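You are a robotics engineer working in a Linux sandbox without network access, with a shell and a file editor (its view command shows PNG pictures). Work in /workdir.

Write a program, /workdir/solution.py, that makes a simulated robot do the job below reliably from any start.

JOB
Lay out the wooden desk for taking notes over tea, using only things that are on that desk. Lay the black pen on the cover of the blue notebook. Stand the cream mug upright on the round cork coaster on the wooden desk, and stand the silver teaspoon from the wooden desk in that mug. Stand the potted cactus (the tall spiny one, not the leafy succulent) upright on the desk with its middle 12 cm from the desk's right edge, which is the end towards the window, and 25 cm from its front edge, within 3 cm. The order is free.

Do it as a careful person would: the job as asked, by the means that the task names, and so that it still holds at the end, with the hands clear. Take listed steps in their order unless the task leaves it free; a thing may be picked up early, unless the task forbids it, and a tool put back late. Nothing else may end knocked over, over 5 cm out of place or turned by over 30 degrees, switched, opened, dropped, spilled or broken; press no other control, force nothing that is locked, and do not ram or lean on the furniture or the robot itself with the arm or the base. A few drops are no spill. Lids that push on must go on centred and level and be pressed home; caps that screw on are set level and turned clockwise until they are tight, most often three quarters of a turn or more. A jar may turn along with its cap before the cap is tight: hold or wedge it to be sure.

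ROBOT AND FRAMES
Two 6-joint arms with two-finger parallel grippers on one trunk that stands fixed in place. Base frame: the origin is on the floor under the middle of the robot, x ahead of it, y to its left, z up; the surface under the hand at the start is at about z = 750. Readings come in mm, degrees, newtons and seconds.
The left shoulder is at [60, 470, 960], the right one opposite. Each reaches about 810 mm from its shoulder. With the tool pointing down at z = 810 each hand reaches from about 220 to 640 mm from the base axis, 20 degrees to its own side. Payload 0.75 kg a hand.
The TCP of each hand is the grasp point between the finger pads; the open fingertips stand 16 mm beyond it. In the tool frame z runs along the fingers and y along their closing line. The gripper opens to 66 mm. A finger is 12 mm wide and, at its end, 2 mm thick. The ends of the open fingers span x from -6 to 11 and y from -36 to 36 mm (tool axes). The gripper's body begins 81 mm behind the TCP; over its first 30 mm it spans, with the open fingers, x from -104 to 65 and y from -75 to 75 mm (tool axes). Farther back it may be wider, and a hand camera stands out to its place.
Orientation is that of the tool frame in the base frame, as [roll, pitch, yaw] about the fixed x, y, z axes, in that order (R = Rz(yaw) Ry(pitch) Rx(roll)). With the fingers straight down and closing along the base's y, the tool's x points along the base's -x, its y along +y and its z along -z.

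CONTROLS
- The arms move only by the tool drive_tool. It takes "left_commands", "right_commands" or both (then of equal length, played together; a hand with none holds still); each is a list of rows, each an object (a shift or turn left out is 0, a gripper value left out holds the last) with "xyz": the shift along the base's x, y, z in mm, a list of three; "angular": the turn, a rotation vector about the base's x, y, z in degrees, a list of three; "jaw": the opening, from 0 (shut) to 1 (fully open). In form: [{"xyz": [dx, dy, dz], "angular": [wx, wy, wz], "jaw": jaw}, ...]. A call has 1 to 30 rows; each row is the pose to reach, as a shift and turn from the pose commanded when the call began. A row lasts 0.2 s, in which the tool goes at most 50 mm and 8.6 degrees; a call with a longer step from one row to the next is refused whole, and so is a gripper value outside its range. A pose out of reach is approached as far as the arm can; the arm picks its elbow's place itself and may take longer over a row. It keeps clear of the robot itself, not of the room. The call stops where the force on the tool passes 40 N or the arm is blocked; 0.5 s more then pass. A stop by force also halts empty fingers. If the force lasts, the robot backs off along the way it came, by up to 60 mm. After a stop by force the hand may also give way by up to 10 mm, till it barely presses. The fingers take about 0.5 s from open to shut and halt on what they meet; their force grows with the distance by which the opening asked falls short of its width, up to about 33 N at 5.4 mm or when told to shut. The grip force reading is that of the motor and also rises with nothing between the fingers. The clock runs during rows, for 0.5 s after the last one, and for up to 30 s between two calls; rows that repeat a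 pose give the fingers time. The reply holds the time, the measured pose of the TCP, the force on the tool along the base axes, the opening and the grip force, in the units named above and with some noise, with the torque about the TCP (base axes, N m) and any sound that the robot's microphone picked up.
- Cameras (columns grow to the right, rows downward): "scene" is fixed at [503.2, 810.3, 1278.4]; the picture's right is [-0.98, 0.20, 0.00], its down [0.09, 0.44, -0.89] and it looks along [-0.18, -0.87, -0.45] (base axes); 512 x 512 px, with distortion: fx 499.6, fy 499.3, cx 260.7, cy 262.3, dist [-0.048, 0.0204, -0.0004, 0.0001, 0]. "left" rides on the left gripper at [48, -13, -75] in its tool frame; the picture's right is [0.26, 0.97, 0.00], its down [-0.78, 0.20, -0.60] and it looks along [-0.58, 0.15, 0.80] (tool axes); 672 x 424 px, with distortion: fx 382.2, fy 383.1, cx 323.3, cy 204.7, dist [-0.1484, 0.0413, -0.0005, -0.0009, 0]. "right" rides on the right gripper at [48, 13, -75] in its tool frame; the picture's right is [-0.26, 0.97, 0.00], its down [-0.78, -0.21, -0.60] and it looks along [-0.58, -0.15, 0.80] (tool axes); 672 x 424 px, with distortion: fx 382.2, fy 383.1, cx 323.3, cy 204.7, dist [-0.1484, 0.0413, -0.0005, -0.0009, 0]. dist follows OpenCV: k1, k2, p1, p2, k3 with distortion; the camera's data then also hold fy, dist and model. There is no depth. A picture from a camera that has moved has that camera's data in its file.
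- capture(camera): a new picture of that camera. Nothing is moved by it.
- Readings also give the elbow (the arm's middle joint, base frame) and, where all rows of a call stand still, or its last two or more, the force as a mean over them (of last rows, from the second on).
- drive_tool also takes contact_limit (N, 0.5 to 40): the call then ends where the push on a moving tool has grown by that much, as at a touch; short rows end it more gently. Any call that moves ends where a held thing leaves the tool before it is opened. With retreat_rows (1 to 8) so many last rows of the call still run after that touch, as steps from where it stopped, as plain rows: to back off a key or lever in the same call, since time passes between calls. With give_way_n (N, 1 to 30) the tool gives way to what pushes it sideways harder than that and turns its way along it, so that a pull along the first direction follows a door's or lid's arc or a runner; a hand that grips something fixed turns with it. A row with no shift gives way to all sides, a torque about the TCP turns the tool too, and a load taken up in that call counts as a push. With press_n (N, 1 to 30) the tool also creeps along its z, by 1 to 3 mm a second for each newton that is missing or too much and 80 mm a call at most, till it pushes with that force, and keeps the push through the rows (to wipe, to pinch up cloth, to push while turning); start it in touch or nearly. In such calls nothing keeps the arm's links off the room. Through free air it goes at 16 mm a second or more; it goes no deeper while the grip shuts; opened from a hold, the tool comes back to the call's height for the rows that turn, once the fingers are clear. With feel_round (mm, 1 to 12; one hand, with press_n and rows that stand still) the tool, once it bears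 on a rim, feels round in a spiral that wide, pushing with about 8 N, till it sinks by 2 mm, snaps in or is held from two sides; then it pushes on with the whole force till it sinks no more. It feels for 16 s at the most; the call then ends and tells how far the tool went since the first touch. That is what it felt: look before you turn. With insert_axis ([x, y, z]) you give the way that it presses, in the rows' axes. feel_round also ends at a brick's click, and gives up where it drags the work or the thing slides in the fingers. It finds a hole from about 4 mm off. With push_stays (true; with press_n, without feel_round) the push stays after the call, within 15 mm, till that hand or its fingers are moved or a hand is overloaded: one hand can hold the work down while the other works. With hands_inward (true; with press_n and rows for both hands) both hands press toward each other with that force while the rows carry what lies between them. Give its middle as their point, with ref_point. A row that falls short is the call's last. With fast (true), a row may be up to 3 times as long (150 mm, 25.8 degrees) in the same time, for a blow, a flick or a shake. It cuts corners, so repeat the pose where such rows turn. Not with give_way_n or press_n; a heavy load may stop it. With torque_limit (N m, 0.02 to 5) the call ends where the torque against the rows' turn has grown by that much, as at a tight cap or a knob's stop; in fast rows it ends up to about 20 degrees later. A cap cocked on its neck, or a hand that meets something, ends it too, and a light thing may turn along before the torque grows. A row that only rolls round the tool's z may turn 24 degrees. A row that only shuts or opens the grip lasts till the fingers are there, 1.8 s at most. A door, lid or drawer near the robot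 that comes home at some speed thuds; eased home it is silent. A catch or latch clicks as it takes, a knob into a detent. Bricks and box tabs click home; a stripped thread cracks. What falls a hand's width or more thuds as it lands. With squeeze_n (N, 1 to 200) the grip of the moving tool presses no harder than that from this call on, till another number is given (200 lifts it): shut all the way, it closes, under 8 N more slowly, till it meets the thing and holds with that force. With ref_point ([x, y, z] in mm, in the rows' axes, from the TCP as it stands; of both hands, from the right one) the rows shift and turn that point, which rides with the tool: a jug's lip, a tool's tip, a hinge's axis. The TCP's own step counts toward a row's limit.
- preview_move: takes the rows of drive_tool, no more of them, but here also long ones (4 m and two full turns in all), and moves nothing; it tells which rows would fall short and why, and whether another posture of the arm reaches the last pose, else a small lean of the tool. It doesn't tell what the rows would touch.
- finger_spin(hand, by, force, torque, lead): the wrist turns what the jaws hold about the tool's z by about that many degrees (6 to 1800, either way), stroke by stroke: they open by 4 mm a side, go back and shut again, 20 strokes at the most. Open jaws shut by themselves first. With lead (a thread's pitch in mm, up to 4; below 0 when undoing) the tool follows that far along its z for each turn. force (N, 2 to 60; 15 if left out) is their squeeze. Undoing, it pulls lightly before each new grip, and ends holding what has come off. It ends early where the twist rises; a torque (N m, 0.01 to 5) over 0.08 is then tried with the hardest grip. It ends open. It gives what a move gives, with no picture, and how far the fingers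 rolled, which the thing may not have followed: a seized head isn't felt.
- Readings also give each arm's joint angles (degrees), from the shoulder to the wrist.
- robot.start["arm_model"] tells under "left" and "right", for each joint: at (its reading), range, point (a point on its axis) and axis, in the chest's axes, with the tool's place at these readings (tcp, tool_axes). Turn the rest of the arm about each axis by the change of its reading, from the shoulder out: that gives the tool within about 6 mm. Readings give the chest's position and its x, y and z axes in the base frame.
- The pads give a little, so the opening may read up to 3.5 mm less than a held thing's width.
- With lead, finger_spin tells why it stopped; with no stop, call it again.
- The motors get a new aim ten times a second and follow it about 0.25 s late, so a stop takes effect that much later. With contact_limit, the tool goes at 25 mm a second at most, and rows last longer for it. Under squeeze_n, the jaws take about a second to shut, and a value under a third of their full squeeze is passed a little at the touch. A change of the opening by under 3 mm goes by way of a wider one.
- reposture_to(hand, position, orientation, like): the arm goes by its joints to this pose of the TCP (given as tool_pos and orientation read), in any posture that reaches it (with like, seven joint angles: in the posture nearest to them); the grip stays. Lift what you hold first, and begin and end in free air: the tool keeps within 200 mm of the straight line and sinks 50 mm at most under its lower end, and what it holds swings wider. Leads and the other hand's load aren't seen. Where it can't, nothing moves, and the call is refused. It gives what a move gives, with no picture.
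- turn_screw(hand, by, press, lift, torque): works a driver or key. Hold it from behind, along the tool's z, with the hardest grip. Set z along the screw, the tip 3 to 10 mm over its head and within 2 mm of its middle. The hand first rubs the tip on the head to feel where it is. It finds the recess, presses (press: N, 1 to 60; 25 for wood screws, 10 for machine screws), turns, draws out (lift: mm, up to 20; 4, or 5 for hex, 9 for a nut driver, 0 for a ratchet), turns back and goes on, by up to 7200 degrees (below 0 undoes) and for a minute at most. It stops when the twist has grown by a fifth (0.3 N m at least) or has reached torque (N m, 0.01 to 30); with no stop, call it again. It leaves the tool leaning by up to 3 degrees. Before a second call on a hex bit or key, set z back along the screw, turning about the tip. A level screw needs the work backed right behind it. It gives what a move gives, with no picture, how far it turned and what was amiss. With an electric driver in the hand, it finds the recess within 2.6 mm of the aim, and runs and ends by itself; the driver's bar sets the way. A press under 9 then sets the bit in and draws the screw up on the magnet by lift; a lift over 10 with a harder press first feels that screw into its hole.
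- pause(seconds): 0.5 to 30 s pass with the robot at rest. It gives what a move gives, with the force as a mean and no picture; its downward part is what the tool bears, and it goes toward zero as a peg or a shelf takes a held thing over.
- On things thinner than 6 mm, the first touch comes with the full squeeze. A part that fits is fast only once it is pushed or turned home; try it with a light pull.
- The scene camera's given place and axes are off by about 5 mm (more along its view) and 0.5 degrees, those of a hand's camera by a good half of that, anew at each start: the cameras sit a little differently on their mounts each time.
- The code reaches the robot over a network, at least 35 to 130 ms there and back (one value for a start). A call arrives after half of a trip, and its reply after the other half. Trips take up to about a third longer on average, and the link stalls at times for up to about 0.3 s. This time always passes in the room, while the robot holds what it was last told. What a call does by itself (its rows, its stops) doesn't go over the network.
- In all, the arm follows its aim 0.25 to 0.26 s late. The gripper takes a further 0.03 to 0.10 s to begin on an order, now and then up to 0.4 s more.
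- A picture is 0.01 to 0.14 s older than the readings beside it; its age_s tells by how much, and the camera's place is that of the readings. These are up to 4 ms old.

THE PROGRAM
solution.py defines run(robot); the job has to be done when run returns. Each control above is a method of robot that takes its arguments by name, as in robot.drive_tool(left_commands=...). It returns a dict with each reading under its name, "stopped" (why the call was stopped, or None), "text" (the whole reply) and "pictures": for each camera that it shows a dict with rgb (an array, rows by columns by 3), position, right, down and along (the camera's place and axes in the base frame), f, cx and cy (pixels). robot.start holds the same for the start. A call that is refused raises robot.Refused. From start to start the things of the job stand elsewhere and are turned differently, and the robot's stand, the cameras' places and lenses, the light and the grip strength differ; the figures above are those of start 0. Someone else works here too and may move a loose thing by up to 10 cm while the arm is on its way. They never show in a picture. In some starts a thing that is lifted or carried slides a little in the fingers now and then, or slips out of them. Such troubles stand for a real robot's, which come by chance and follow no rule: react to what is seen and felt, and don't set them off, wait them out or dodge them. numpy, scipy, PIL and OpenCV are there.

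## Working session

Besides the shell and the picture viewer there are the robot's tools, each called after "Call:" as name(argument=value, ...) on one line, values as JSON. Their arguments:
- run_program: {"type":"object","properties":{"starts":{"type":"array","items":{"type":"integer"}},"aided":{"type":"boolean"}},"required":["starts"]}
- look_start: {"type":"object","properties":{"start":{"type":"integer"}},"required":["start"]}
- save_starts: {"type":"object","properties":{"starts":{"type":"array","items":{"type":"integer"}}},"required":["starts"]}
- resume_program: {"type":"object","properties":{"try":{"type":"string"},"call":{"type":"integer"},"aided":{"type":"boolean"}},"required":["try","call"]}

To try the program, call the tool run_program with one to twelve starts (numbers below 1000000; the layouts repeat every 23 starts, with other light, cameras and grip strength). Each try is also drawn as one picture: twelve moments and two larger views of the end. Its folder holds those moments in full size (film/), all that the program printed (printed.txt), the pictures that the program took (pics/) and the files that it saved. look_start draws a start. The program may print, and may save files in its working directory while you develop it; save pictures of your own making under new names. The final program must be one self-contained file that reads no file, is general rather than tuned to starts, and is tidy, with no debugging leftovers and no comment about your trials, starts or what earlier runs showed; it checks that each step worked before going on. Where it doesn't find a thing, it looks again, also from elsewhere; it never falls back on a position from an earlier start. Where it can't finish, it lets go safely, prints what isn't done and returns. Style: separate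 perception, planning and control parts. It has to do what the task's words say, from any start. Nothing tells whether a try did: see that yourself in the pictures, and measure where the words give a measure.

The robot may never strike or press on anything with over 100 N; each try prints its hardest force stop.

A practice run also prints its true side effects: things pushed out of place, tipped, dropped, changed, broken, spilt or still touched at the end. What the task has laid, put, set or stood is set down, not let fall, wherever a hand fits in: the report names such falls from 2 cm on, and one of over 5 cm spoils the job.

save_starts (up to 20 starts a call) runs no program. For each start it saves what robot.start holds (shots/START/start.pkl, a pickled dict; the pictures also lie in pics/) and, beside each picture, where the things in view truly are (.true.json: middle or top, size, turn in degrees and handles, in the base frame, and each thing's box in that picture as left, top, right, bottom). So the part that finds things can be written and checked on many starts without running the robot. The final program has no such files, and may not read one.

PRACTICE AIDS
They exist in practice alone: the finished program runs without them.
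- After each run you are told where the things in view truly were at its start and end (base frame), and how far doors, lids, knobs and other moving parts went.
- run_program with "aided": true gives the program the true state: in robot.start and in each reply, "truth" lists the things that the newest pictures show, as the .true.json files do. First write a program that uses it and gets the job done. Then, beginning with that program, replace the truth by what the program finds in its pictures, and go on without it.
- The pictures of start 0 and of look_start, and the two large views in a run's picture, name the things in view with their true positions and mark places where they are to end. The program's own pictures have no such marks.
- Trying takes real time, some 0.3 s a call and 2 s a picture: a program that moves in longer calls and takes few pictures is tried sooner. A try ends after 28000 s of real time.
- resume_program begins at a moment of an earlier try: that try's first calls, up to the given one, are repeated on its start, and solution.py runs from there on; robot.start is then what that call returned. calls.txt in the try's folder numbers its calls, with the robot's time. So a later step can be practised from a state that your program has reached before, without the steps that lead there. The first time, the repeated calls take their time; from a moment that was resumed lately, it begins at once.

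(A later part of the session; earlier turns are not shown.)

View /workdir/runs/004_start0/film.png

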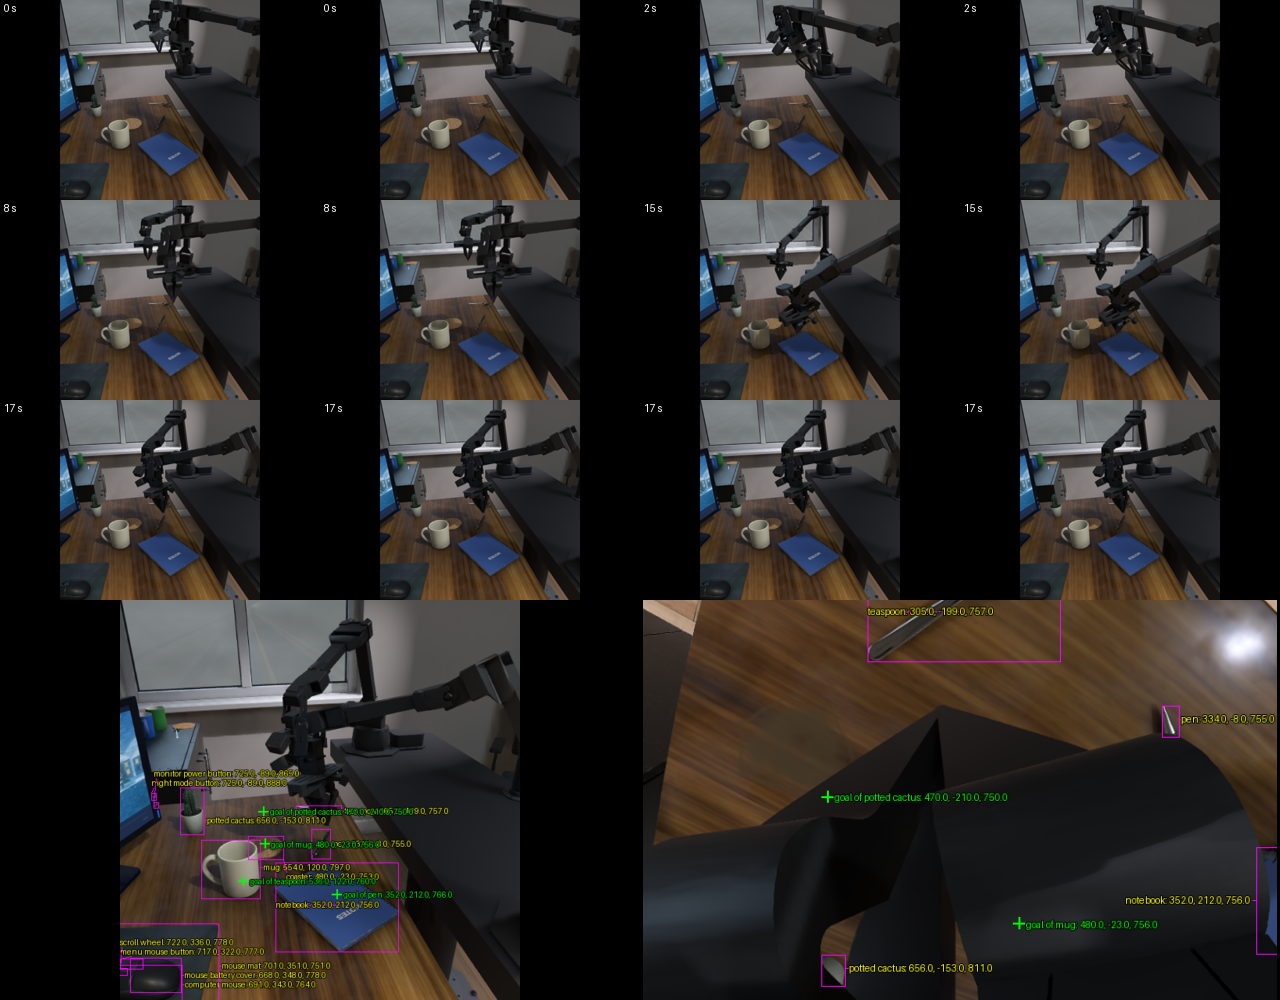

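View /workdir/view/a.png

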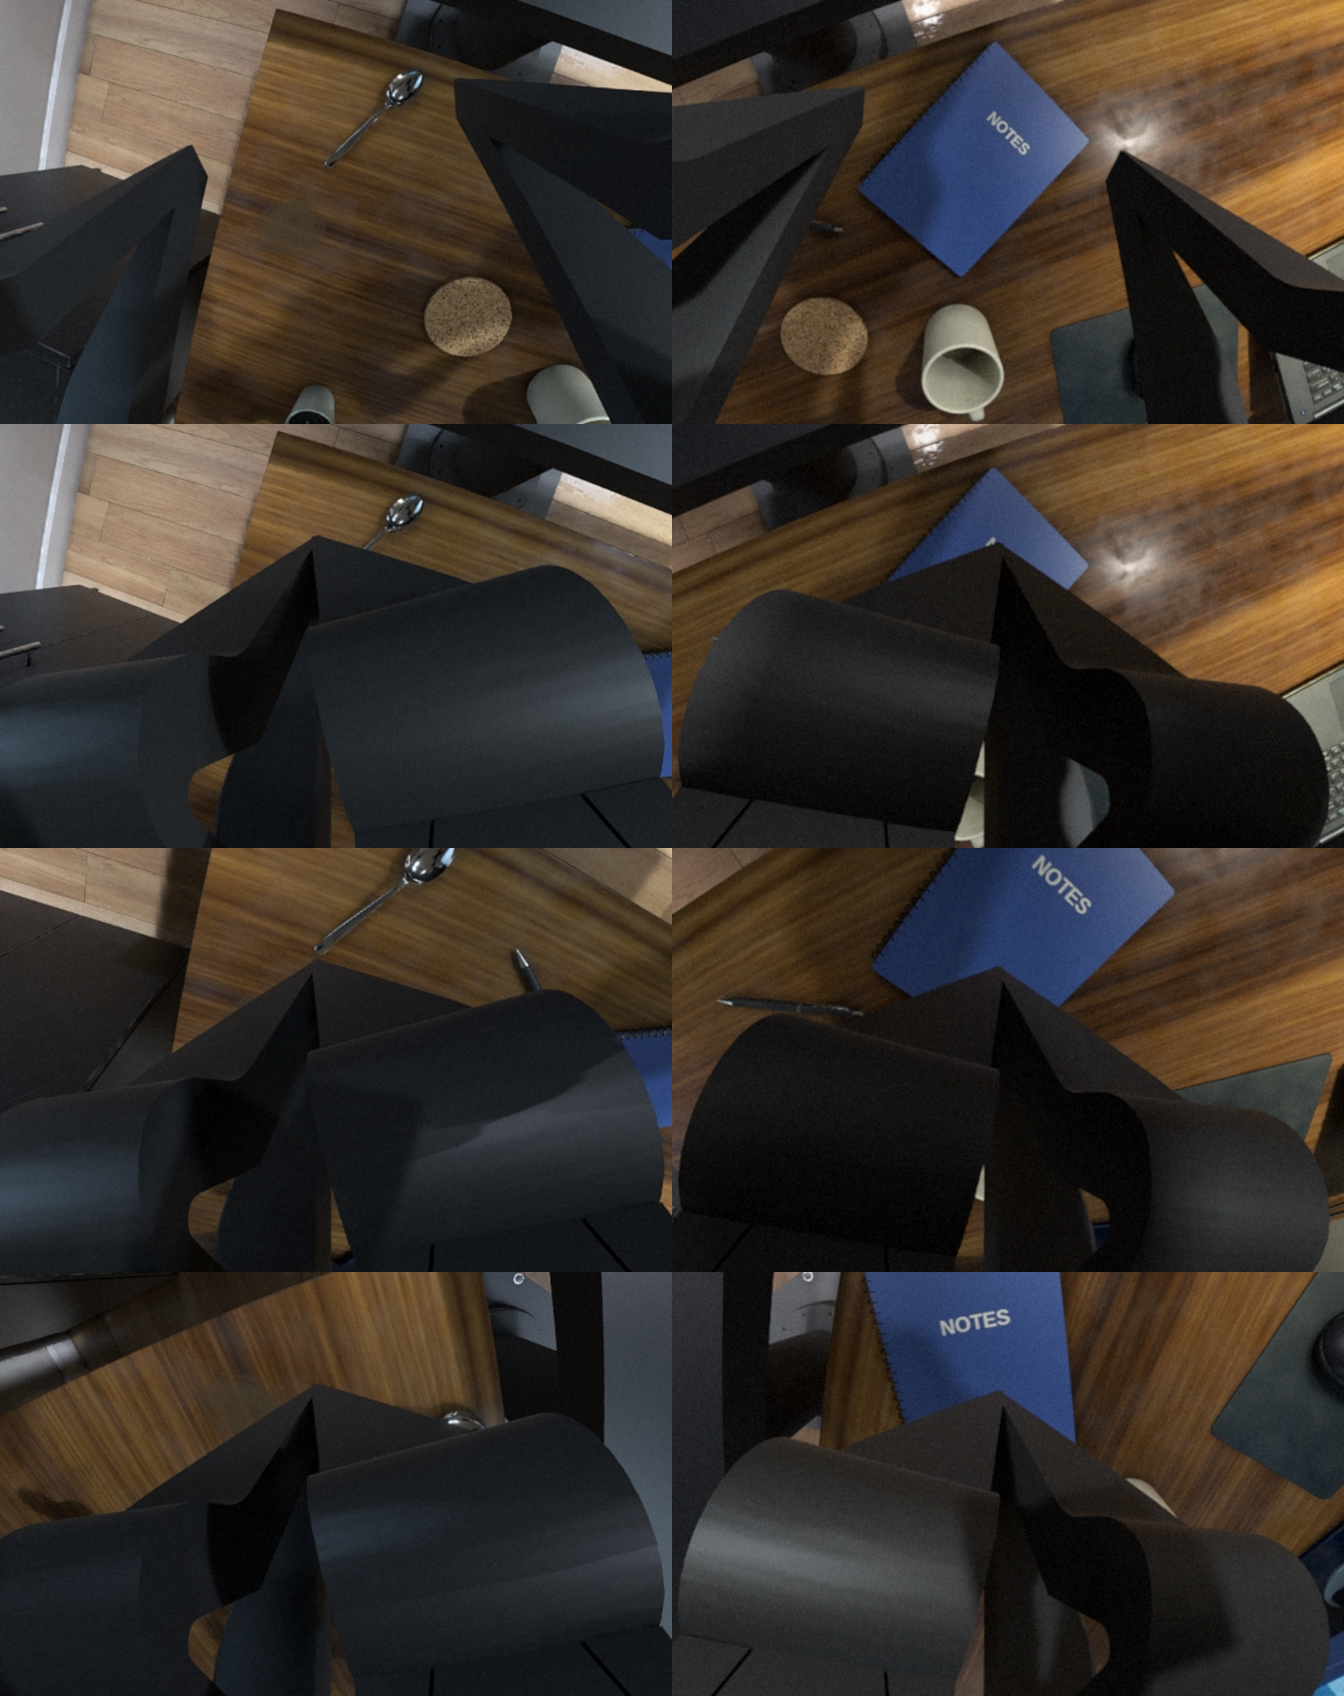

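View /workdir/view/b.png

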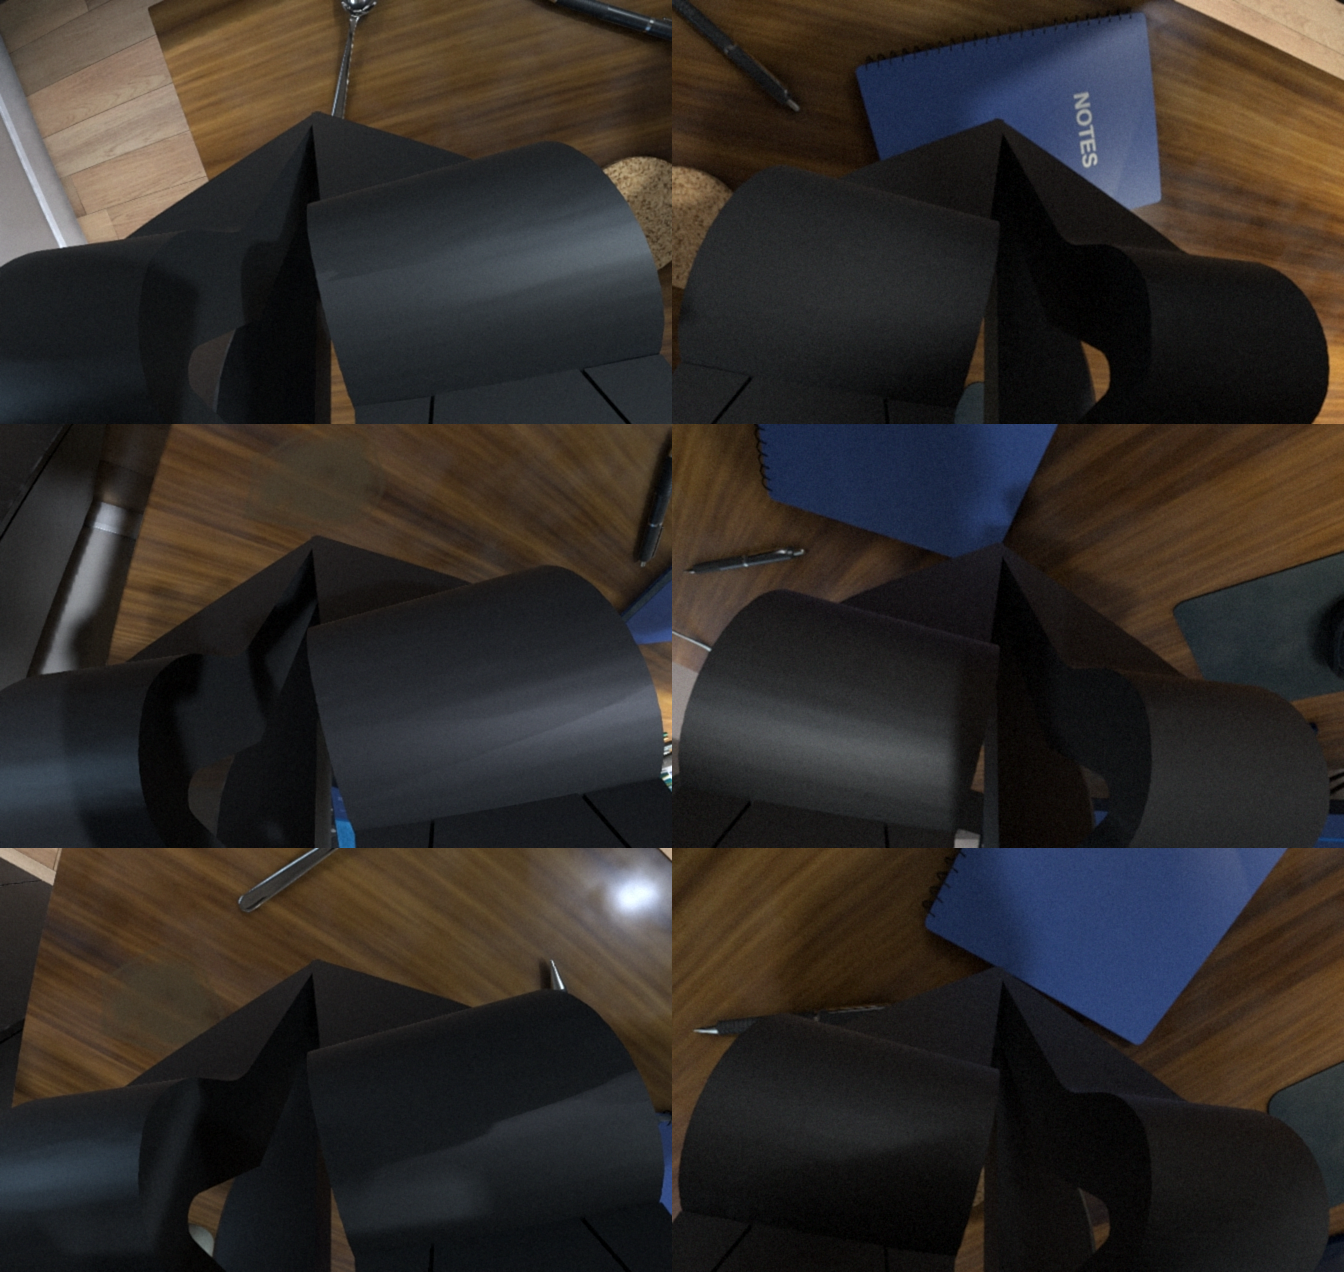

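```bash
mkdir -p /workdir/dev; cd /workdir; cat > dev/kin.py <<'EOF'
import numpy as np, pickle, time
from scipy.spatial.transform import Rotation as Rot
def rz(a):
    c,s=np.cos(a),np.sin(a); return np.array([[c,-s,0],[s,c,0],[0,0,1.]])
def ry(a):
    c,s=np.cos(a),np.sin(a); return np.array([[c,0,s],[0,1.,0],[-s,0,c]])
def rx(a):
    c,s=np.cos(a),np.sin(a); return np.array([[1.,0,0],[0,c,-s],[0,s,c]])
DOWN=np.diag([-1.,1,-1]); rad=np.radians
def ori(az,tilt,roll=0): return rz(rad(az))@ry(-rad(tilt))@DOWN@rz(rad(roll))
def pose(r,h): return np.array(r[h+'_tool_pos'],float), Rot.from_euler('xyz',r[h+'_orientation'],degrees=True).as_matrix()
SH={'left':np.array([60,470,960.]),'right':np.array([60,-470,960.])}
L1=np.hypot(300,59.55);A1=np.arctan2(59.55,300);L2=300.;L3=199.7
LIM=rad(np.array([[-175,175],[-104,70],[2,178],[-175,175],[-105,126],[-175,175]]))
def fk(h,q):
    R1=rz(q[0]); e=SH[h]+R1@ry(q[1]+A1)@[0,0,L1]; R3=R1@ry(q[1]+q[2]); w=e+R3[:,2]*L2
    R=R3@rz(q[3])@ry(q[4])@rz(q[5]); return w+R[:,2]*L3,R
def ik(h,p,R):
    w=p-R[:,2]*L3-SH[h]; q0=np.arctan2(w[1],w[0]); d=np.linalg.norm(w)
    if d>L1+L2-0.5: return None
    b=np.arccos((d*d-L1*L1-L2*L2)/(2*L1*L2)); a=np.arccos(w[2]/d)-np.arctan2(L2*np.sin(b),L1+L2*np.cos(b))
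    q1=a-A1;q2=b+A1; M=(rz(q0)@ry(q1+q2)).T@R
    q=np.array([q0,q1,q2,np.arctan2(M[1,2],M[0,2]),np.arccos(np.clip(M[2,2],-1,1)),np.arctan2(M[2,1],-M[2,0])])
    return q
def ok(q,m=2): return q is not None and (q>LIM[:,0]+rad(m)).all() and (q<LIM[:,1]-rad(m)).all()
def joints(r,h):
    q=rad(np.array(r[h+'_joint angles'])[[0,1,3,4,5,6]])
    return q*np.array([-1,1,1,-1,1,-1]) if h=='left' else q
EOF
cat > dev/probe2.py <<'EOF'
def run(robot):
    st={'r':robot.start}; log=[]; moves=[]
    cmd={}
    def cap(c):
        r=robot.capture(camera=c)
        log.append((c,{k:v for k,v in st['r'].items() if k!='pictures'},dict(r)))
    def goq(h,q):
        q0=cmd[h]; n=1
        while True:
            P=[fk(h,q0+(q-q0)*i/n) for i in range(n+1)]
            if all(np.linalg.norm(a[0]-b[0])<45 and Rot.from_matrix(a[1]@b[1].T).magnitude()<rad(8) for a,b in zip(P,P[1:])): break
            n+=1
        for s in range(0,n,20):
            rows=[dict(xyz=(p-P[s][0]).tolist(),angular=Rot.from_matrix(R@P[s][1].T).as_rotvec(degrees=True).tolist()) for p,R in P[s+1:s+21]]
            if s+20>=n: rows+= [rows[-1]]*2
            r=robot.drive_tool(**{h+'_commands':rows}); st['r']=r
            if r['stopped'] or 'reach' in r['text']: print(r['text'])
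        cmd[h]=q
        qm=ik(h,*pose(r,h))
        print(h,np.degrees(q-q0).round(1),np.degrees(qm-q).round(2),np.degrees(qm-joints(r,h)).round(1))
        moves.append((h,q0,q,{k:v for k,v in r.items() if k!='pictures'}))
    home={}
    for h,s in (('left',1),('right',-1)):
        p,R=np.array([330,s*400,1060.]),ori(-s*15,-25)
        st['r']=robot.reposture_to(hand=h,position=p.tolist(),orientation=Rot.from_matrix(R).as_euler('xyz',degrees=True).tolist())
        cmd[h]=ik(h,p,R); home[h]=cmd[h].copy()
        print(st['r']['text'])
    cap('scene')
    rng=np.random.default_rng(1)
    for h,s in (('left',1),('right',-1)):
        k=0
        while k<22:
            look=np.array([rng.uniform(330,500),rng.uniform(-150,250),750])
            az=np.degrees(np.arctan2(look[1]-s*470,look[0]-60))
            R=ori(az,rng.uniform(-30,35),rng.uniform(-150,150) if k>5 else rng.uniform(-20,20))
            al=R@np.array([-.58,s*.15,.8])
            if al[2]>-0.6: continue
            c=look-al*rng.uniform(200,420); p=c-R@np.array([48,-s*13,-75])
            q=ik(h,p,R)
            if not ok(q,4) or p[2]<930 or p[0]>520 or p[0]<280: continue
            goq(h,q); cap(h); k+=1
        goq(h,home[h])
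    pickle.dump((log,moves),open('log.pkl','wb'))
EOF
cat dev/kin.py dev/probe2.py > solution.py
```

```text
(no output)
```

Call:
run_program(starts=[0,23,46], aided=true)

```text
start 0: the program ran to its end; ended at 165 s after 101 calls; force stops 0; side effects: none; picture: runs/005_start0/film.png
truly, at the start (base frame, mm): potted cactus middle [656.0, -153.0, 811.0], turned 117.0 degrees; desk window end top [370.0, -130.0, 750.0], turned -90.0 degrees; pen middle [334.0, -8.0, 755.0], turned -121.0 degrees; notebook middle [352.0, 212.0, 756.0], turned 26.0 degrees; mug middle [554.0, 120.0, 797.0], turned -6.0 degrees; coaster top [480.0, -23.0, 756.0], turned 160.0 degrees; teaspoon middle [305.0, -199.0, 757.0], turned 152.0 degrees; coaster middle [480.0, -23.0, 753.0], turned 160.0 degrees
truly, at the end (base frame, mm): potted cactus middle [656.0, -153.0, 811.0], turned 117.0 degrees; desk window end top [370.0, -130.0, 750.0], turned -90.0 degrees; pen middle [334.0, -8.0, 755.0], turned -121.0 degrees; notebook middle [352.0, 212.0, 756.0], turned 26.0 degrees; mug middle [554.0, 120.0, 797.0], turned -6.0 degrees; coaster top [480.0, -23.0, 756.0], turned 160.0 degrees; teaspoon middle [305.0, -199.0, 757.0], turned 152.0 degrees; mouse battery cover middle [668.0, 348.0, 778.0], turned -102.0 degrees
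truly, parts that move: night mode button slides from 0 (shut) to 1 (open) mm: -0 at the start, -0 to -0 on the way, -0 at the end; monitor power button slides from 0 (shut) to 1 (open) mm: -0 at the start, -0 to -0 on the way, -0 at the end; menu mouse button slides from 0 (shut) to 1 (open) mm: -0 at the start, -0 to -0 on the way, -0 at the end; scroll wheel turns from 0 (shut) to 360 (open) degrees: -0 at the start, -0 to -0 on the way, -0 at the end; main mouse button slides from 0 (shut) to 1 (open) mm: -0 at the start, -0 to -0 on the way, -0 at the end; monitor screen turns from 0 (shut) to 20 (open) degrees: -0.1 at the start, -0.1 to -0.1 on the way, -0.1 at the end
-0.2 -24.7  20.5] [ 0.44  2.02 -0.3  -0.03  0.08  0.23] [ 0.1  0.  -0.  -0.1 -0.   0. ]
right [ 15.4  41.4 -63.6   0.6  36.5 -19.9] [-0.13  0.96 -0.4  -0.21  0.37  0.27] [-0.   0.1 -0.   0.  -0.   0.1]
right [-11.6 -16.5  35.5  -0.5 -33.1  18.3] [ 0.18  2.77 -0.19  0.09  0.11 -0.24] [-0.  -0.   0.1  0.  -0.2  0.1]
right [ -3.4   7.8 -15.    2.2  22.8   9.4] [ 0.06  0.28  0.92 -0.09 -0.46 -0.34] [-0.   0.  -0.1  0.  -0.   0.1]
right [  3.4  20.  -33.   -0.8  12.4 -10.3] [-0.21  0.57  0.48  0.24 -0.12  0.12] [-0.   0.  -0.   0.  -0.   0.1]
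right [ -6.6 -23.7  42.8  -5.4 -59.6 137.2] [ 0.06  2.64 -0.07  0.08  0.32 -0.16] [ 0.   0.  -0.  -0.   0.1  0.1]
right [  -9.5   -7.7    4.3    5.9   23.3 -219. ] [ 0.06  2.56 -0.16  0.09 -0.02  0.08] [ 0.1 -0.   0.1  0.  -0.1 -0. ]
right [-10.7 -21.2  33.5   0.6 -12.   -6.5] [ 0.25  1.84  0.16 -0.12  0.03  0.07] [-0.1 -0.   0.   0.1 -0.1  0. ]
right [ 13.5   6.6 -11.5  -3.9  17.5  22.4] [-0.09 -0.16  1.32  0.04 -0.64 -0.02] [ 0.1 -0.   0.   0.  -0.   0.1]
right [ 11.8  33.3 -45.9   4.7  22.1  96.1] [-0.21 -0.11  1.53 -0.04 -0.62 -0.43] [ 0.   0.1 -0.  -0.1  0.   0. ]
right [-13.8 -18.7  34.   -3.7 -25.8 -74.2] [ 0.15  2.41 -0.31  0.13  0.55  0.14] [ 0.1 -0.  -0.  -0.   0.   0. ]
right [  1.8   4.   -6.4   9.8 -23.  -85.2] [-0.03  0.42  0.49 -0.45  0.58  0.4 ] [-0.   0.1 -0.1  0.1  0.2  0. ]
right [ 14.5  28.2 -48.9  -1.8  12.  -25.4] [-0.11  0.92 -0.49 -0.06  0.77  0.36] [-0.   0.1 -0.1 -0.   0.1  0.1]
right [  3.9  -0.2  -2.1  -7.2  26.3 107.4] [-0.07  1.06  0.7  -0.16 -0.22 -0.12] [-0.  -0.1  0.3  0.1 -0.2  0. ]
right [-11.4 -23.9  38.9  -3.9 -37.7 188.1] [ 0.16  2.67 -0.05 -0.08  0.34  0.12] [-0.   0.  -0.1 -0.1  0.2  0.1]
right [ -10.5   -8.5    7.2    3.9   27.2 -248. ] [ 0.04  2.42 -0.15 -0.   -0.03 -0.06] [-0.  -0.   0.1  0.1 -0.   0. ]
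right [  2.7  12.4 -14.1  -0.8   4.2  20.5] [-0.01  0.1   1.28  0.01 -0.44 -0.29] [-0.   0.1 -0.   0.1  0.  -0. ]
right [ -1.7 -10.8  26.2  18.3 -45.4 -66.1] [ 0.14  2.48 -0.03 -0.47  0.22  0.37] [-0.   0.1 -0.1  0.   0.2  0.1]
right [ 25.1  17.8 -31.6 -18.4  39.3 272.1] [-0.09  0.24  0.92 -0.01 -0.25 -0.24] [ 0.  -0.   0.1 -0.  -0.   0.1]
right [ -23.6  -16.4   15.4   -0.3   13.9 -162.8] [ 0.31  2.58 -0.39 -0.1  -0.03  0.37] [ 0.  -0.1  0.1  0.  -0.2  0.1]
right [  6.8  23.8 -35.1   3.2  22.4  46.3] [-0.   -0.1   1.56 -0.19 -0.66 -0.24] [ 0.  -0.   0.1 -0.  -0.1 -0.1]
right [-29.1 -46.   57.1  -2.5  -7.4 -14.2] [ 0.09  1.83 -0.05 -0.06 -0.08 -0.12] [ 0.  -0.  -0.   0.1 -0.   0.1]

start 23: the program ran to its end; ended at 172 s after 101 calls; force stops 0; side effects: none; picture: runs/005_start23/film.png
truly, at the start (base frame, mm): potted cactus middle [656.0, -153.0, 811.0], turned 117.0 degrees; desk window end top [370.0, -130.0, 750.0], turned -90.0 degrees; pen middle [334.0, -8.0, 755.0], turned -121.0 degrees; notebook middle [352.0, 212.0, 756.0], turned 26.0 degrees; mug middle [554.0, 120.0, 797.0], turned -6.0 degrees; teaspoon middle [305.0, -199.0, 757.0], turned 152.0 degrees; coaster middle [480.0, -23.0, 753.0], turned 160.0 degrees
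truly, at the end (base frame, mm): potted cactus middle [656.0, -153.0, 811.0], turned 117.0 degrees; desk window end top [370.0, -130.0, 750.0], turned -90.0 degrees; pen middle [334.0, -8.0, 755.0], turned -121.0 degrees; notebook middle [352.0, 212.0, 756.0], turned 26.0 degrees; mug middle [554.0, 120.0, 797.0], turned -6.0 degrees; coaster top [480.0, -23.0, 756.0], turned 160.0 degrees; teaspoon middle [305.0, -199.0, 757.0], turned 152.0 degrees; mouse battery cover middle [668.0, 348.0, 778.0], turned -102.0 degrees
truly, parts that move: night mode button slides from 0 (shut) to 1 (open) mm: -0 at the start, -0 to -0 on the way, -0 at the end; monitor power button slides from 0 (shut) to 1 (open) mm: -0 at the start, -0 to -0 on the way, -0 at the end; menu mouse button slides from 0 (shut) to 1 (open) mm: -0 at the start, -0 to -0 on the way, -0 at the end; scroll wheel turns from 0 (shut) to 360 (open) degrees: -0 at the start, -0 to -0 on the way, -0 at the end; main mouse button slides from 0 (shut) to 1 (open) mm: -0 at the start, -0 to -0 on the way, -0 at the end; monitor screen turns from 0 (shut) to 20 (open) degrees: -0.1 at the start, -0.1 to -0.1 on the way, -0.1 at the end
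49.8  71.7  -0.2 -24.7  20.5] [ 0.19  2.04  0.01 -0.09 -0.02 -0.  ] [ 0.   0.   0.1 -0.  -0.   0.1]
right [ 15.4  41.4 -63.6   0.6  36.5 -19.9] [-0.22  0.15  1.14 -0.04 -0.43  0.14] [ 0. -0.  0.  0. -0. -0.]
right [-11.6 -16.5  35.5  -0.5 -33.1  18.3] [ 0.15  2.51 -0.21  0.11  0.49 -0.28] [-0.1 -0.1  0.1  0.1  0.   0. ]
right [ -3.4   7.8 -15.    2.2  22.8   9.4] [ 0.17  0.14  0.86 -0.28 -0.27 -0.26] [-0.  -0.   0.  -0.1 -0.   0. ]
right [  3.4  20.  -33.   -0.8  12.4 -10.3] [-0.03  0.02  1.4   0.03 -0.64  0.2 ] [ 0.  -0.1  0.1 -0.1 -0.1 -0. ]
right [ -6.6 -23.7  42.8  -5.4 -59.6 137.2] [ 0.04  2.71  0.04  0.12  0.28 -0.22] [ 0.  -0.  -0.  -0.1  0.   0.2]
right [  -9.5   -7.7    4.3    5.9   23.3 -219. ] [ 0.14  2.23  0.23 -0.04 -0.46  0.09] [ 0.  -0.   0.1  0.1 -0.  -0. ]
right [-10.7 -21.2  33.5   0.6 -12.   -6.5] [ 0.08  2.18 -0.27  0.03  0.28  0.14] [-0.   0.   0.   0.1 -0.  -0.1]
right [ 13.5   6.6 -11.5  -3.9  17.5  22.4] [-0.27  0.16  0.89 -0.   -0.4  -0.19] [-0.   0.   0.1 -0.  -0.1  0. ]
right [ 11.8  33.3 -45.9   4.7  22.1  96.1] [-0.16  0.5   0.47 -0.08  0.02 -0.29] [-0.  0.  0. -0. -0.  0.]
right [-13.8 -18.7  34.   -3.7 -25.8 -74.2] [ 0.17  2.38 -0.02  0.03  0.1   0.26] [-0.  -0.   0.1  0.1 -0.   0. ]
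right [  1.8   4.   -6.4   9.8 -23.  -85.2] [-0.15  0.2   0.94 -0.15  0.12  0.22] [ 0.   0.1 -0.1  0.   0.1  0. ]
right [ 14.5  28.2 -48.9  -1.8  12.  -25.4] [-0.16  0.22  1.24 -0.11 -0.12  0.12] [-0.1  0.  -0.2  0.   0.2  0.1]
right [  3.9  -0.2  -2.1  -7.2  26.3 107.4] [-0.15  1.11  0.23  0.15 -0.21 -0.36] [ 0.   0.1 -0.   0.1 -0.  -0. ]
right [-11.4 -23.9  38.9  -3.9 -37.7 188.1] [ 0.16  2.9  -0.46  0.08  0.78 -0.13] [-0.   0.1 -0.1  0.1  0.1 -0. ]
right [ -10.5   -8.5    7.2    3.9   27.2 -248. ] [ 0.08  2.42 -0.07 -0.1  -0.11  0.1 ] [-0.1  0.1 -0.1  0.1 -0.   0. ]
right [  2.7  12.4 -14.1  -0.8   4.2  20.5] [-0.11  0.06  1.26  0.09 -0.51 -0.2 ] [-0.   0.  -0.   0.1  0.  -0. ]
right [ -1.7 -10.8  26.2  18.3 -45.4 -66.1] [ 0.01  2.42  0.31 -0.19 -0.18  0.17] [-0.  -0.  -0.1  0.2  0.1 -0.1]
right [ 25.1  17.8 -31.6 -18.4  39.3 272.1] [-0.04  0.63  0.25  0.03  0.24 -0.01] [ 0.1  0.  -0.  -0.1 -0.   0.1]
right [ -23.6  -16.4   15.4   -0.3   13.9 -162.8] [ 0.23  2.57 -0.1  -0.01 -0.25  0.4 ] [ 0.   0.   0.   0.  -0.1 -0. ]
right [  6.8  23.8 -35.1   3.2  22.4  46.3] [-0.14  0.07  1.41 -0.23 -0.78 -0.3 ] [-0.  -0.1  0.3  0.  -0.2  0.1]
right [-29.1 -46.   57.1  -2.5  -7.4 -14.2] [ 0.15  1.97 -0.23  0.13  0.06 -0.08] [-0.  -0.   0.   0.1  0.   0. ]

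start 46: the program ran to its end; ended at 164 s after 101 calls; force stops 0; side effects: none; picture: runs/005_start46/film.png
truly, at the start (base frame, mm): potted cactus middle [656.0, -153.0, 811.0], turned 116.0 degrees; desk window end top [370.0, -130.0, 750.0], turned -90.0 degrees; pen middle [334.0, -8.0, 755.0], turned -121.0 degrees; notebook middle [352.0, 212.0, 756.0], turned 26.0 degrees; mug middle [554.0, 120.0, 797.0], turned -6.0 degrees; teaspoon middle [305.0, -199.0, 757.0], turned 152.0 degrees; coaster middle [480.0, -23.0, 753.0], turned 160.0 degrees
truly, at the end (base frame, mm): potted cactus middle [656.0, -153.0, 811.0], turned 116.0 degrees; desk window end top [370.0, -130.0, 750.0], turned -90.0 degrees; pen middle [334.0, -8.0, 755.0], turned -121.0 degrees; notebook middle [352.0, 212.0, 756.0], turned 26.0 degrees; mug middle [554.0, 120.0, 797.0], turned -6.0 degrees; coaster top [480.0, -23.0, 756.0], turned 160.0 degrees; teaspoon middle [305.0, -199.0, 757.0], turned 152.0 degrees; mouse battery cover middle [668.0, 348.0, 778.0], turned -102.0 degrees
truly, parts that move: night mode button slides from 0 (shut) to 1 (open) mm: -0 at the start, -0 to -0 on the way, -0 at the end; monitor power button slides from 0 (shut) to 1 (open) mm: -0 at the start, -0 to -0 on the way, -0 at the end; menu mouse button slides from 0 (shut) to 1 (open) mm: -0 at the start, -0 to -0 on the way, -0 at the end; scroll wheel turns from 0 (shut) to 360 (open) degrees: -0 at the start, -0 to -0 on the way, -0 at the end; main mouse button slides from 0 (shut) to 1 (open) mm: -0 at the start, -0 to -0 on the way, -0 at the end; monitor screen turns from 0 (shut) to 20 (open) degrees: -0.1 at the start, -0.1 to -0.1 on the way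, -0.1 at the end
49.8  71.7  -0.2 -24.7  20.5] [ 0.19  1.55  0.2  -0.04  0.05 -0.02] [ 0.  -0.1  0.1  0.  -0.2  0.1]
right [ 15.4  41.4 -63.6   0.6  36.5 -19.9] [ 0.28 -0.26  1.08  0.15  0.04  0.89] [ 0.   0.  -0.1  0.  -0.   0. ]
right [-11.6 -16.5  35.5  -0.5 -33.1  18.3] [ 0.07  2.04  0.38 -0.03  0.19 -0.32] [ 0.1  0.1 -0.  -0.1  0.   0.1]
right [ -3.4   7.8 -15.    2.2  22.8   9.4] [ 0.21  0.23  0.67 -0.21 -0.09 -0.11] [ 0.  -0.   0.   0.  -0.1  0.1]
right [  3.4  20.  -33.   -0.8  12.4 -10.3] [-0.29 -0.21  1.95  0.14 -0.88  0.18] [-0.  -0.1  0.1  0.  -0.1 -0. ]
right [ -6.6 -23.7  42.8  -5.4 -59.6 137.2] [ 0.02  2.79 -0.16  0.2   0.32 -0.26] [ 0.   0.1 -0.  -0.1 -0.   0.1]
right [  -9.5   -7.7    4.3    5.9   23.3 -219. ] [ 0.24  2.55 -0.21 -0.28 -0.06  0.33] [ 0. -0.  0.  0. -0.  0.]
right [-10.7 -21.2  33.5   0.6 -12.   -6.5] [ 0.02  1.99 -0.35 -0.28  0.21  0.11] [ 0.  -0.1  0.1  0.1 -0.1 -0. ]
right [ 13.5   6.6 -11.5  -3.9  17.5  22.4] [-0.28  0.33  0.73  0.17 -0.66 -0.34] [-0.  -0.   0.1  0.1 -0.  -0. ]
right [ 11.8  33.3 -45.9   4.7  22.1  96.1] [-0.13  0.35  1.04  0.   -0.46 -0.26] [ 0.  -0.   0.1 -0.1 -0.1 -0. ]
right [-13.8 -18.7  34.   -3.7 -25.8 -74.2] [-0.11  2.52 -0.39  0.06  0.39 -0.11] [ 0.  -0.   0.  -0.  -0.   0.1]
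right [  1.8   4.   -6.4   9.8 -23.  -85.2] [-0.16  0.03  1.15 -0.25  0.26  0.27] [-0.1  0.  -0.1  0.1  0.  -0. ]
right [ 14.5  28.2 -48.9  -1.8  12.  -25.4] [-0.08  0.11  1.22 -0.07 -0.05  0.19] [ 0.  -0.1  0.1  0.1 -0.1  0.1]
right [  3.9  -0.2  -2.1  -7.2  26.3 107.4] [-0.11  1.03  1.45 -0.04 -1.11 -0.25] [ 0.  -0.1  0.3  0.  -0.2  0.1]
right [-11.4 -23.9  38.9  -3.9 -37.7 188.1] [ 0.2   2.84  0.04 -0.08 -0.04 -0.3 ] [ 0.   0.  -0.   0.  -0.   0.1]
right [ -10.5   -8.5    7.2    3.9   27.2 -248. ] [ 0.14  2.67 -0.22 -0.01 -0.    0.44] [-0.  -0.   0.   0.   0.  -0.1]
right [  2.7  12.4 -14.1  -0.8   4.2  20.5] [0.1  0.61 0.38 0.05 0.05 0.12] [-0.  -0.   0.1  0.  -0.1  0. ]
right [ -1.7 -10.8  26.2  18.3 -45.4 -66.1] [ 0.09  2.69 -0.24  0.    0.41 -0.18] [ 0.   0.1 -0.   0.1  0.   0. ]
right [ 25.1  17.8 -31.6 -18.4  39.3 272.1] [-0.07  0.31  0.96 -0.1  -0.3  -0.02] [ 0.   0.  -0.1 -0.   0.   0. ]
right [ -23.6  -16.4   15.4   -0.3   13.9 -162.8] [ 0.2   2.78 -0.44  0.04  0.06  0.1 ] [-0.  -0.1  0.1 -0.  -0.1 -0. ]
right [  6.8  23.8 -35.1   3.2  22.4  46.3] [-0.27  0.1   1.51 -0.26 -0.69 -0.25] [ 0.1 -0.   0.1 -0.  -0.1  0. ]
right [-29.1 -46.   57.1  -2.5  -7.4 -14.2] [ 0.16  2.24 -0.32  0.16 -0.12  0.39] [ 0.  -0.   0.   0.  -0.1  0.1]
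```

```bash
cd /workdir; ls runs
```

```text
003_start9
004_start0
005_start0
005_start23
005_start46
```

```bash
cd /workdir; cat > dev/an.py <<'EOF'
import sys; sys.path.insert(0,'/workdir/dev')
from kin import *
import cv2
class Cam:
    def __init__(s,d):
        s.p=np.array(d['position'],float); M=np.array([d['right'],d['down'],d['along']],float).T
        U,_,V=np.linalg.svd(M); s.R=U@V
        s.K=np.array([[d['f'],0,d['cx']],[0,d['fy'],d['cy']],[0,0,1.]]); s.d=np.array(d['dist'],float); s.rgb=np.array(d['rgb'])
    def proj(s,P,R=None,p=None):
        R=s.R if R is None else R; p=s.p if p is None else p
        c=(P-p)@R; z=np.maximum(c[...,2],1e-3); x=c[...,0]/z;y=c[...,1]/z; r=np.minimum(x*x+y*y,3); k1,k2,p1,p2,_=s.d
        g=1+k1*r+k2*r*r
        return np.stack([(x*g+2*p1*x*y+p2*(r+2*x*x))*s.K[0,0]+s.K[0,2],(y*g+p1*(r+2*y*y)+2*p2*x*y)*s.K[1,1]+s.K[1,2]],-1)
    def ray(s,uv):
        u=cv2.undistortPointsIter(np.array(uv,float).reshape(-1,1,2),s.K,s.d,None,None,(3,20,1e-6)).reshape(-1,2)
        return np.c_[u,np.ones(len(u))]
X0,X1,Y0,Y1=150,800,-400,500
G=np.stack(list(np.meshgrid(np.arange(X0,X1),np.arange(Y0,Y1),indexing='ij'))+[np.full((X1-X0,Y1-Y0),750)],-1).astype(float)
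def rect(c,img=None):
    uv=c.proj(G).astype(np.float32)
    return cv2.remap(c.rgb if img is None else img,uv[...,0],uv[...,1],cv2.INTER_LINEAR)
def tile(ims,n):
    ims=list(ims)
    while len(ims)%n: ims.append(np.zeros_like(ims[0]))
    return np.vstack([np.hstack(ims[i:i+n]) for i in range(0,len(ims),n)])
EOF
cat > /tmp/a.py <<'EOF'
import sys; sys.path.insert(0,'/workdir/dev')
from an import *
log,mv=pickle.load(open('runs/005_start0/log.pkl','rb'))
ims=[]
for c,s,r in log[:1]+log[1::4]:
    cam=Cam(r['pictures'][c]); im=rect(cam)[:,:,::-1].copy()
    cv2.circle(im,(-23-Y0,480-X0),50,(0,255,0),1)
    P=(rz(rad(26))[:2,:2]@(np.array([[1,1],[1,-1],[-1,-1],[-1,1]])*[77.5,105]).T).T+[352-X0,212-Y0]
    cv2.polylines(im,[P[:,::-1].astype(np.int32)],True,(0,255,0),1)
    ims.append(cv2.resize(im,None,fx=.6,fy=.6,interpolation=cv2.INTER_AREA))
cv2.imwrite('view/a.png',tile(ims,3))
out=[]
for st in (0,23,46):
  log,mv=pickle.load(open(f'runs/005_start{st}/log.pkl','rb'))
  for h in ('right','left'):
    A=np.array([r['pictures'][c]['rgb'] for c,s,r in log if c==h]).astype(np.float32)
    sat=(A.max(-1)-A.min(-1)).mean(0)
    out.append(np.clip(sat*6,0,255).astype(np.uint8))
cv2.imwrite('view/b.png',tile(out,2))
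EOF
python3 /tmp/a.py
```

```text
(no output)
```

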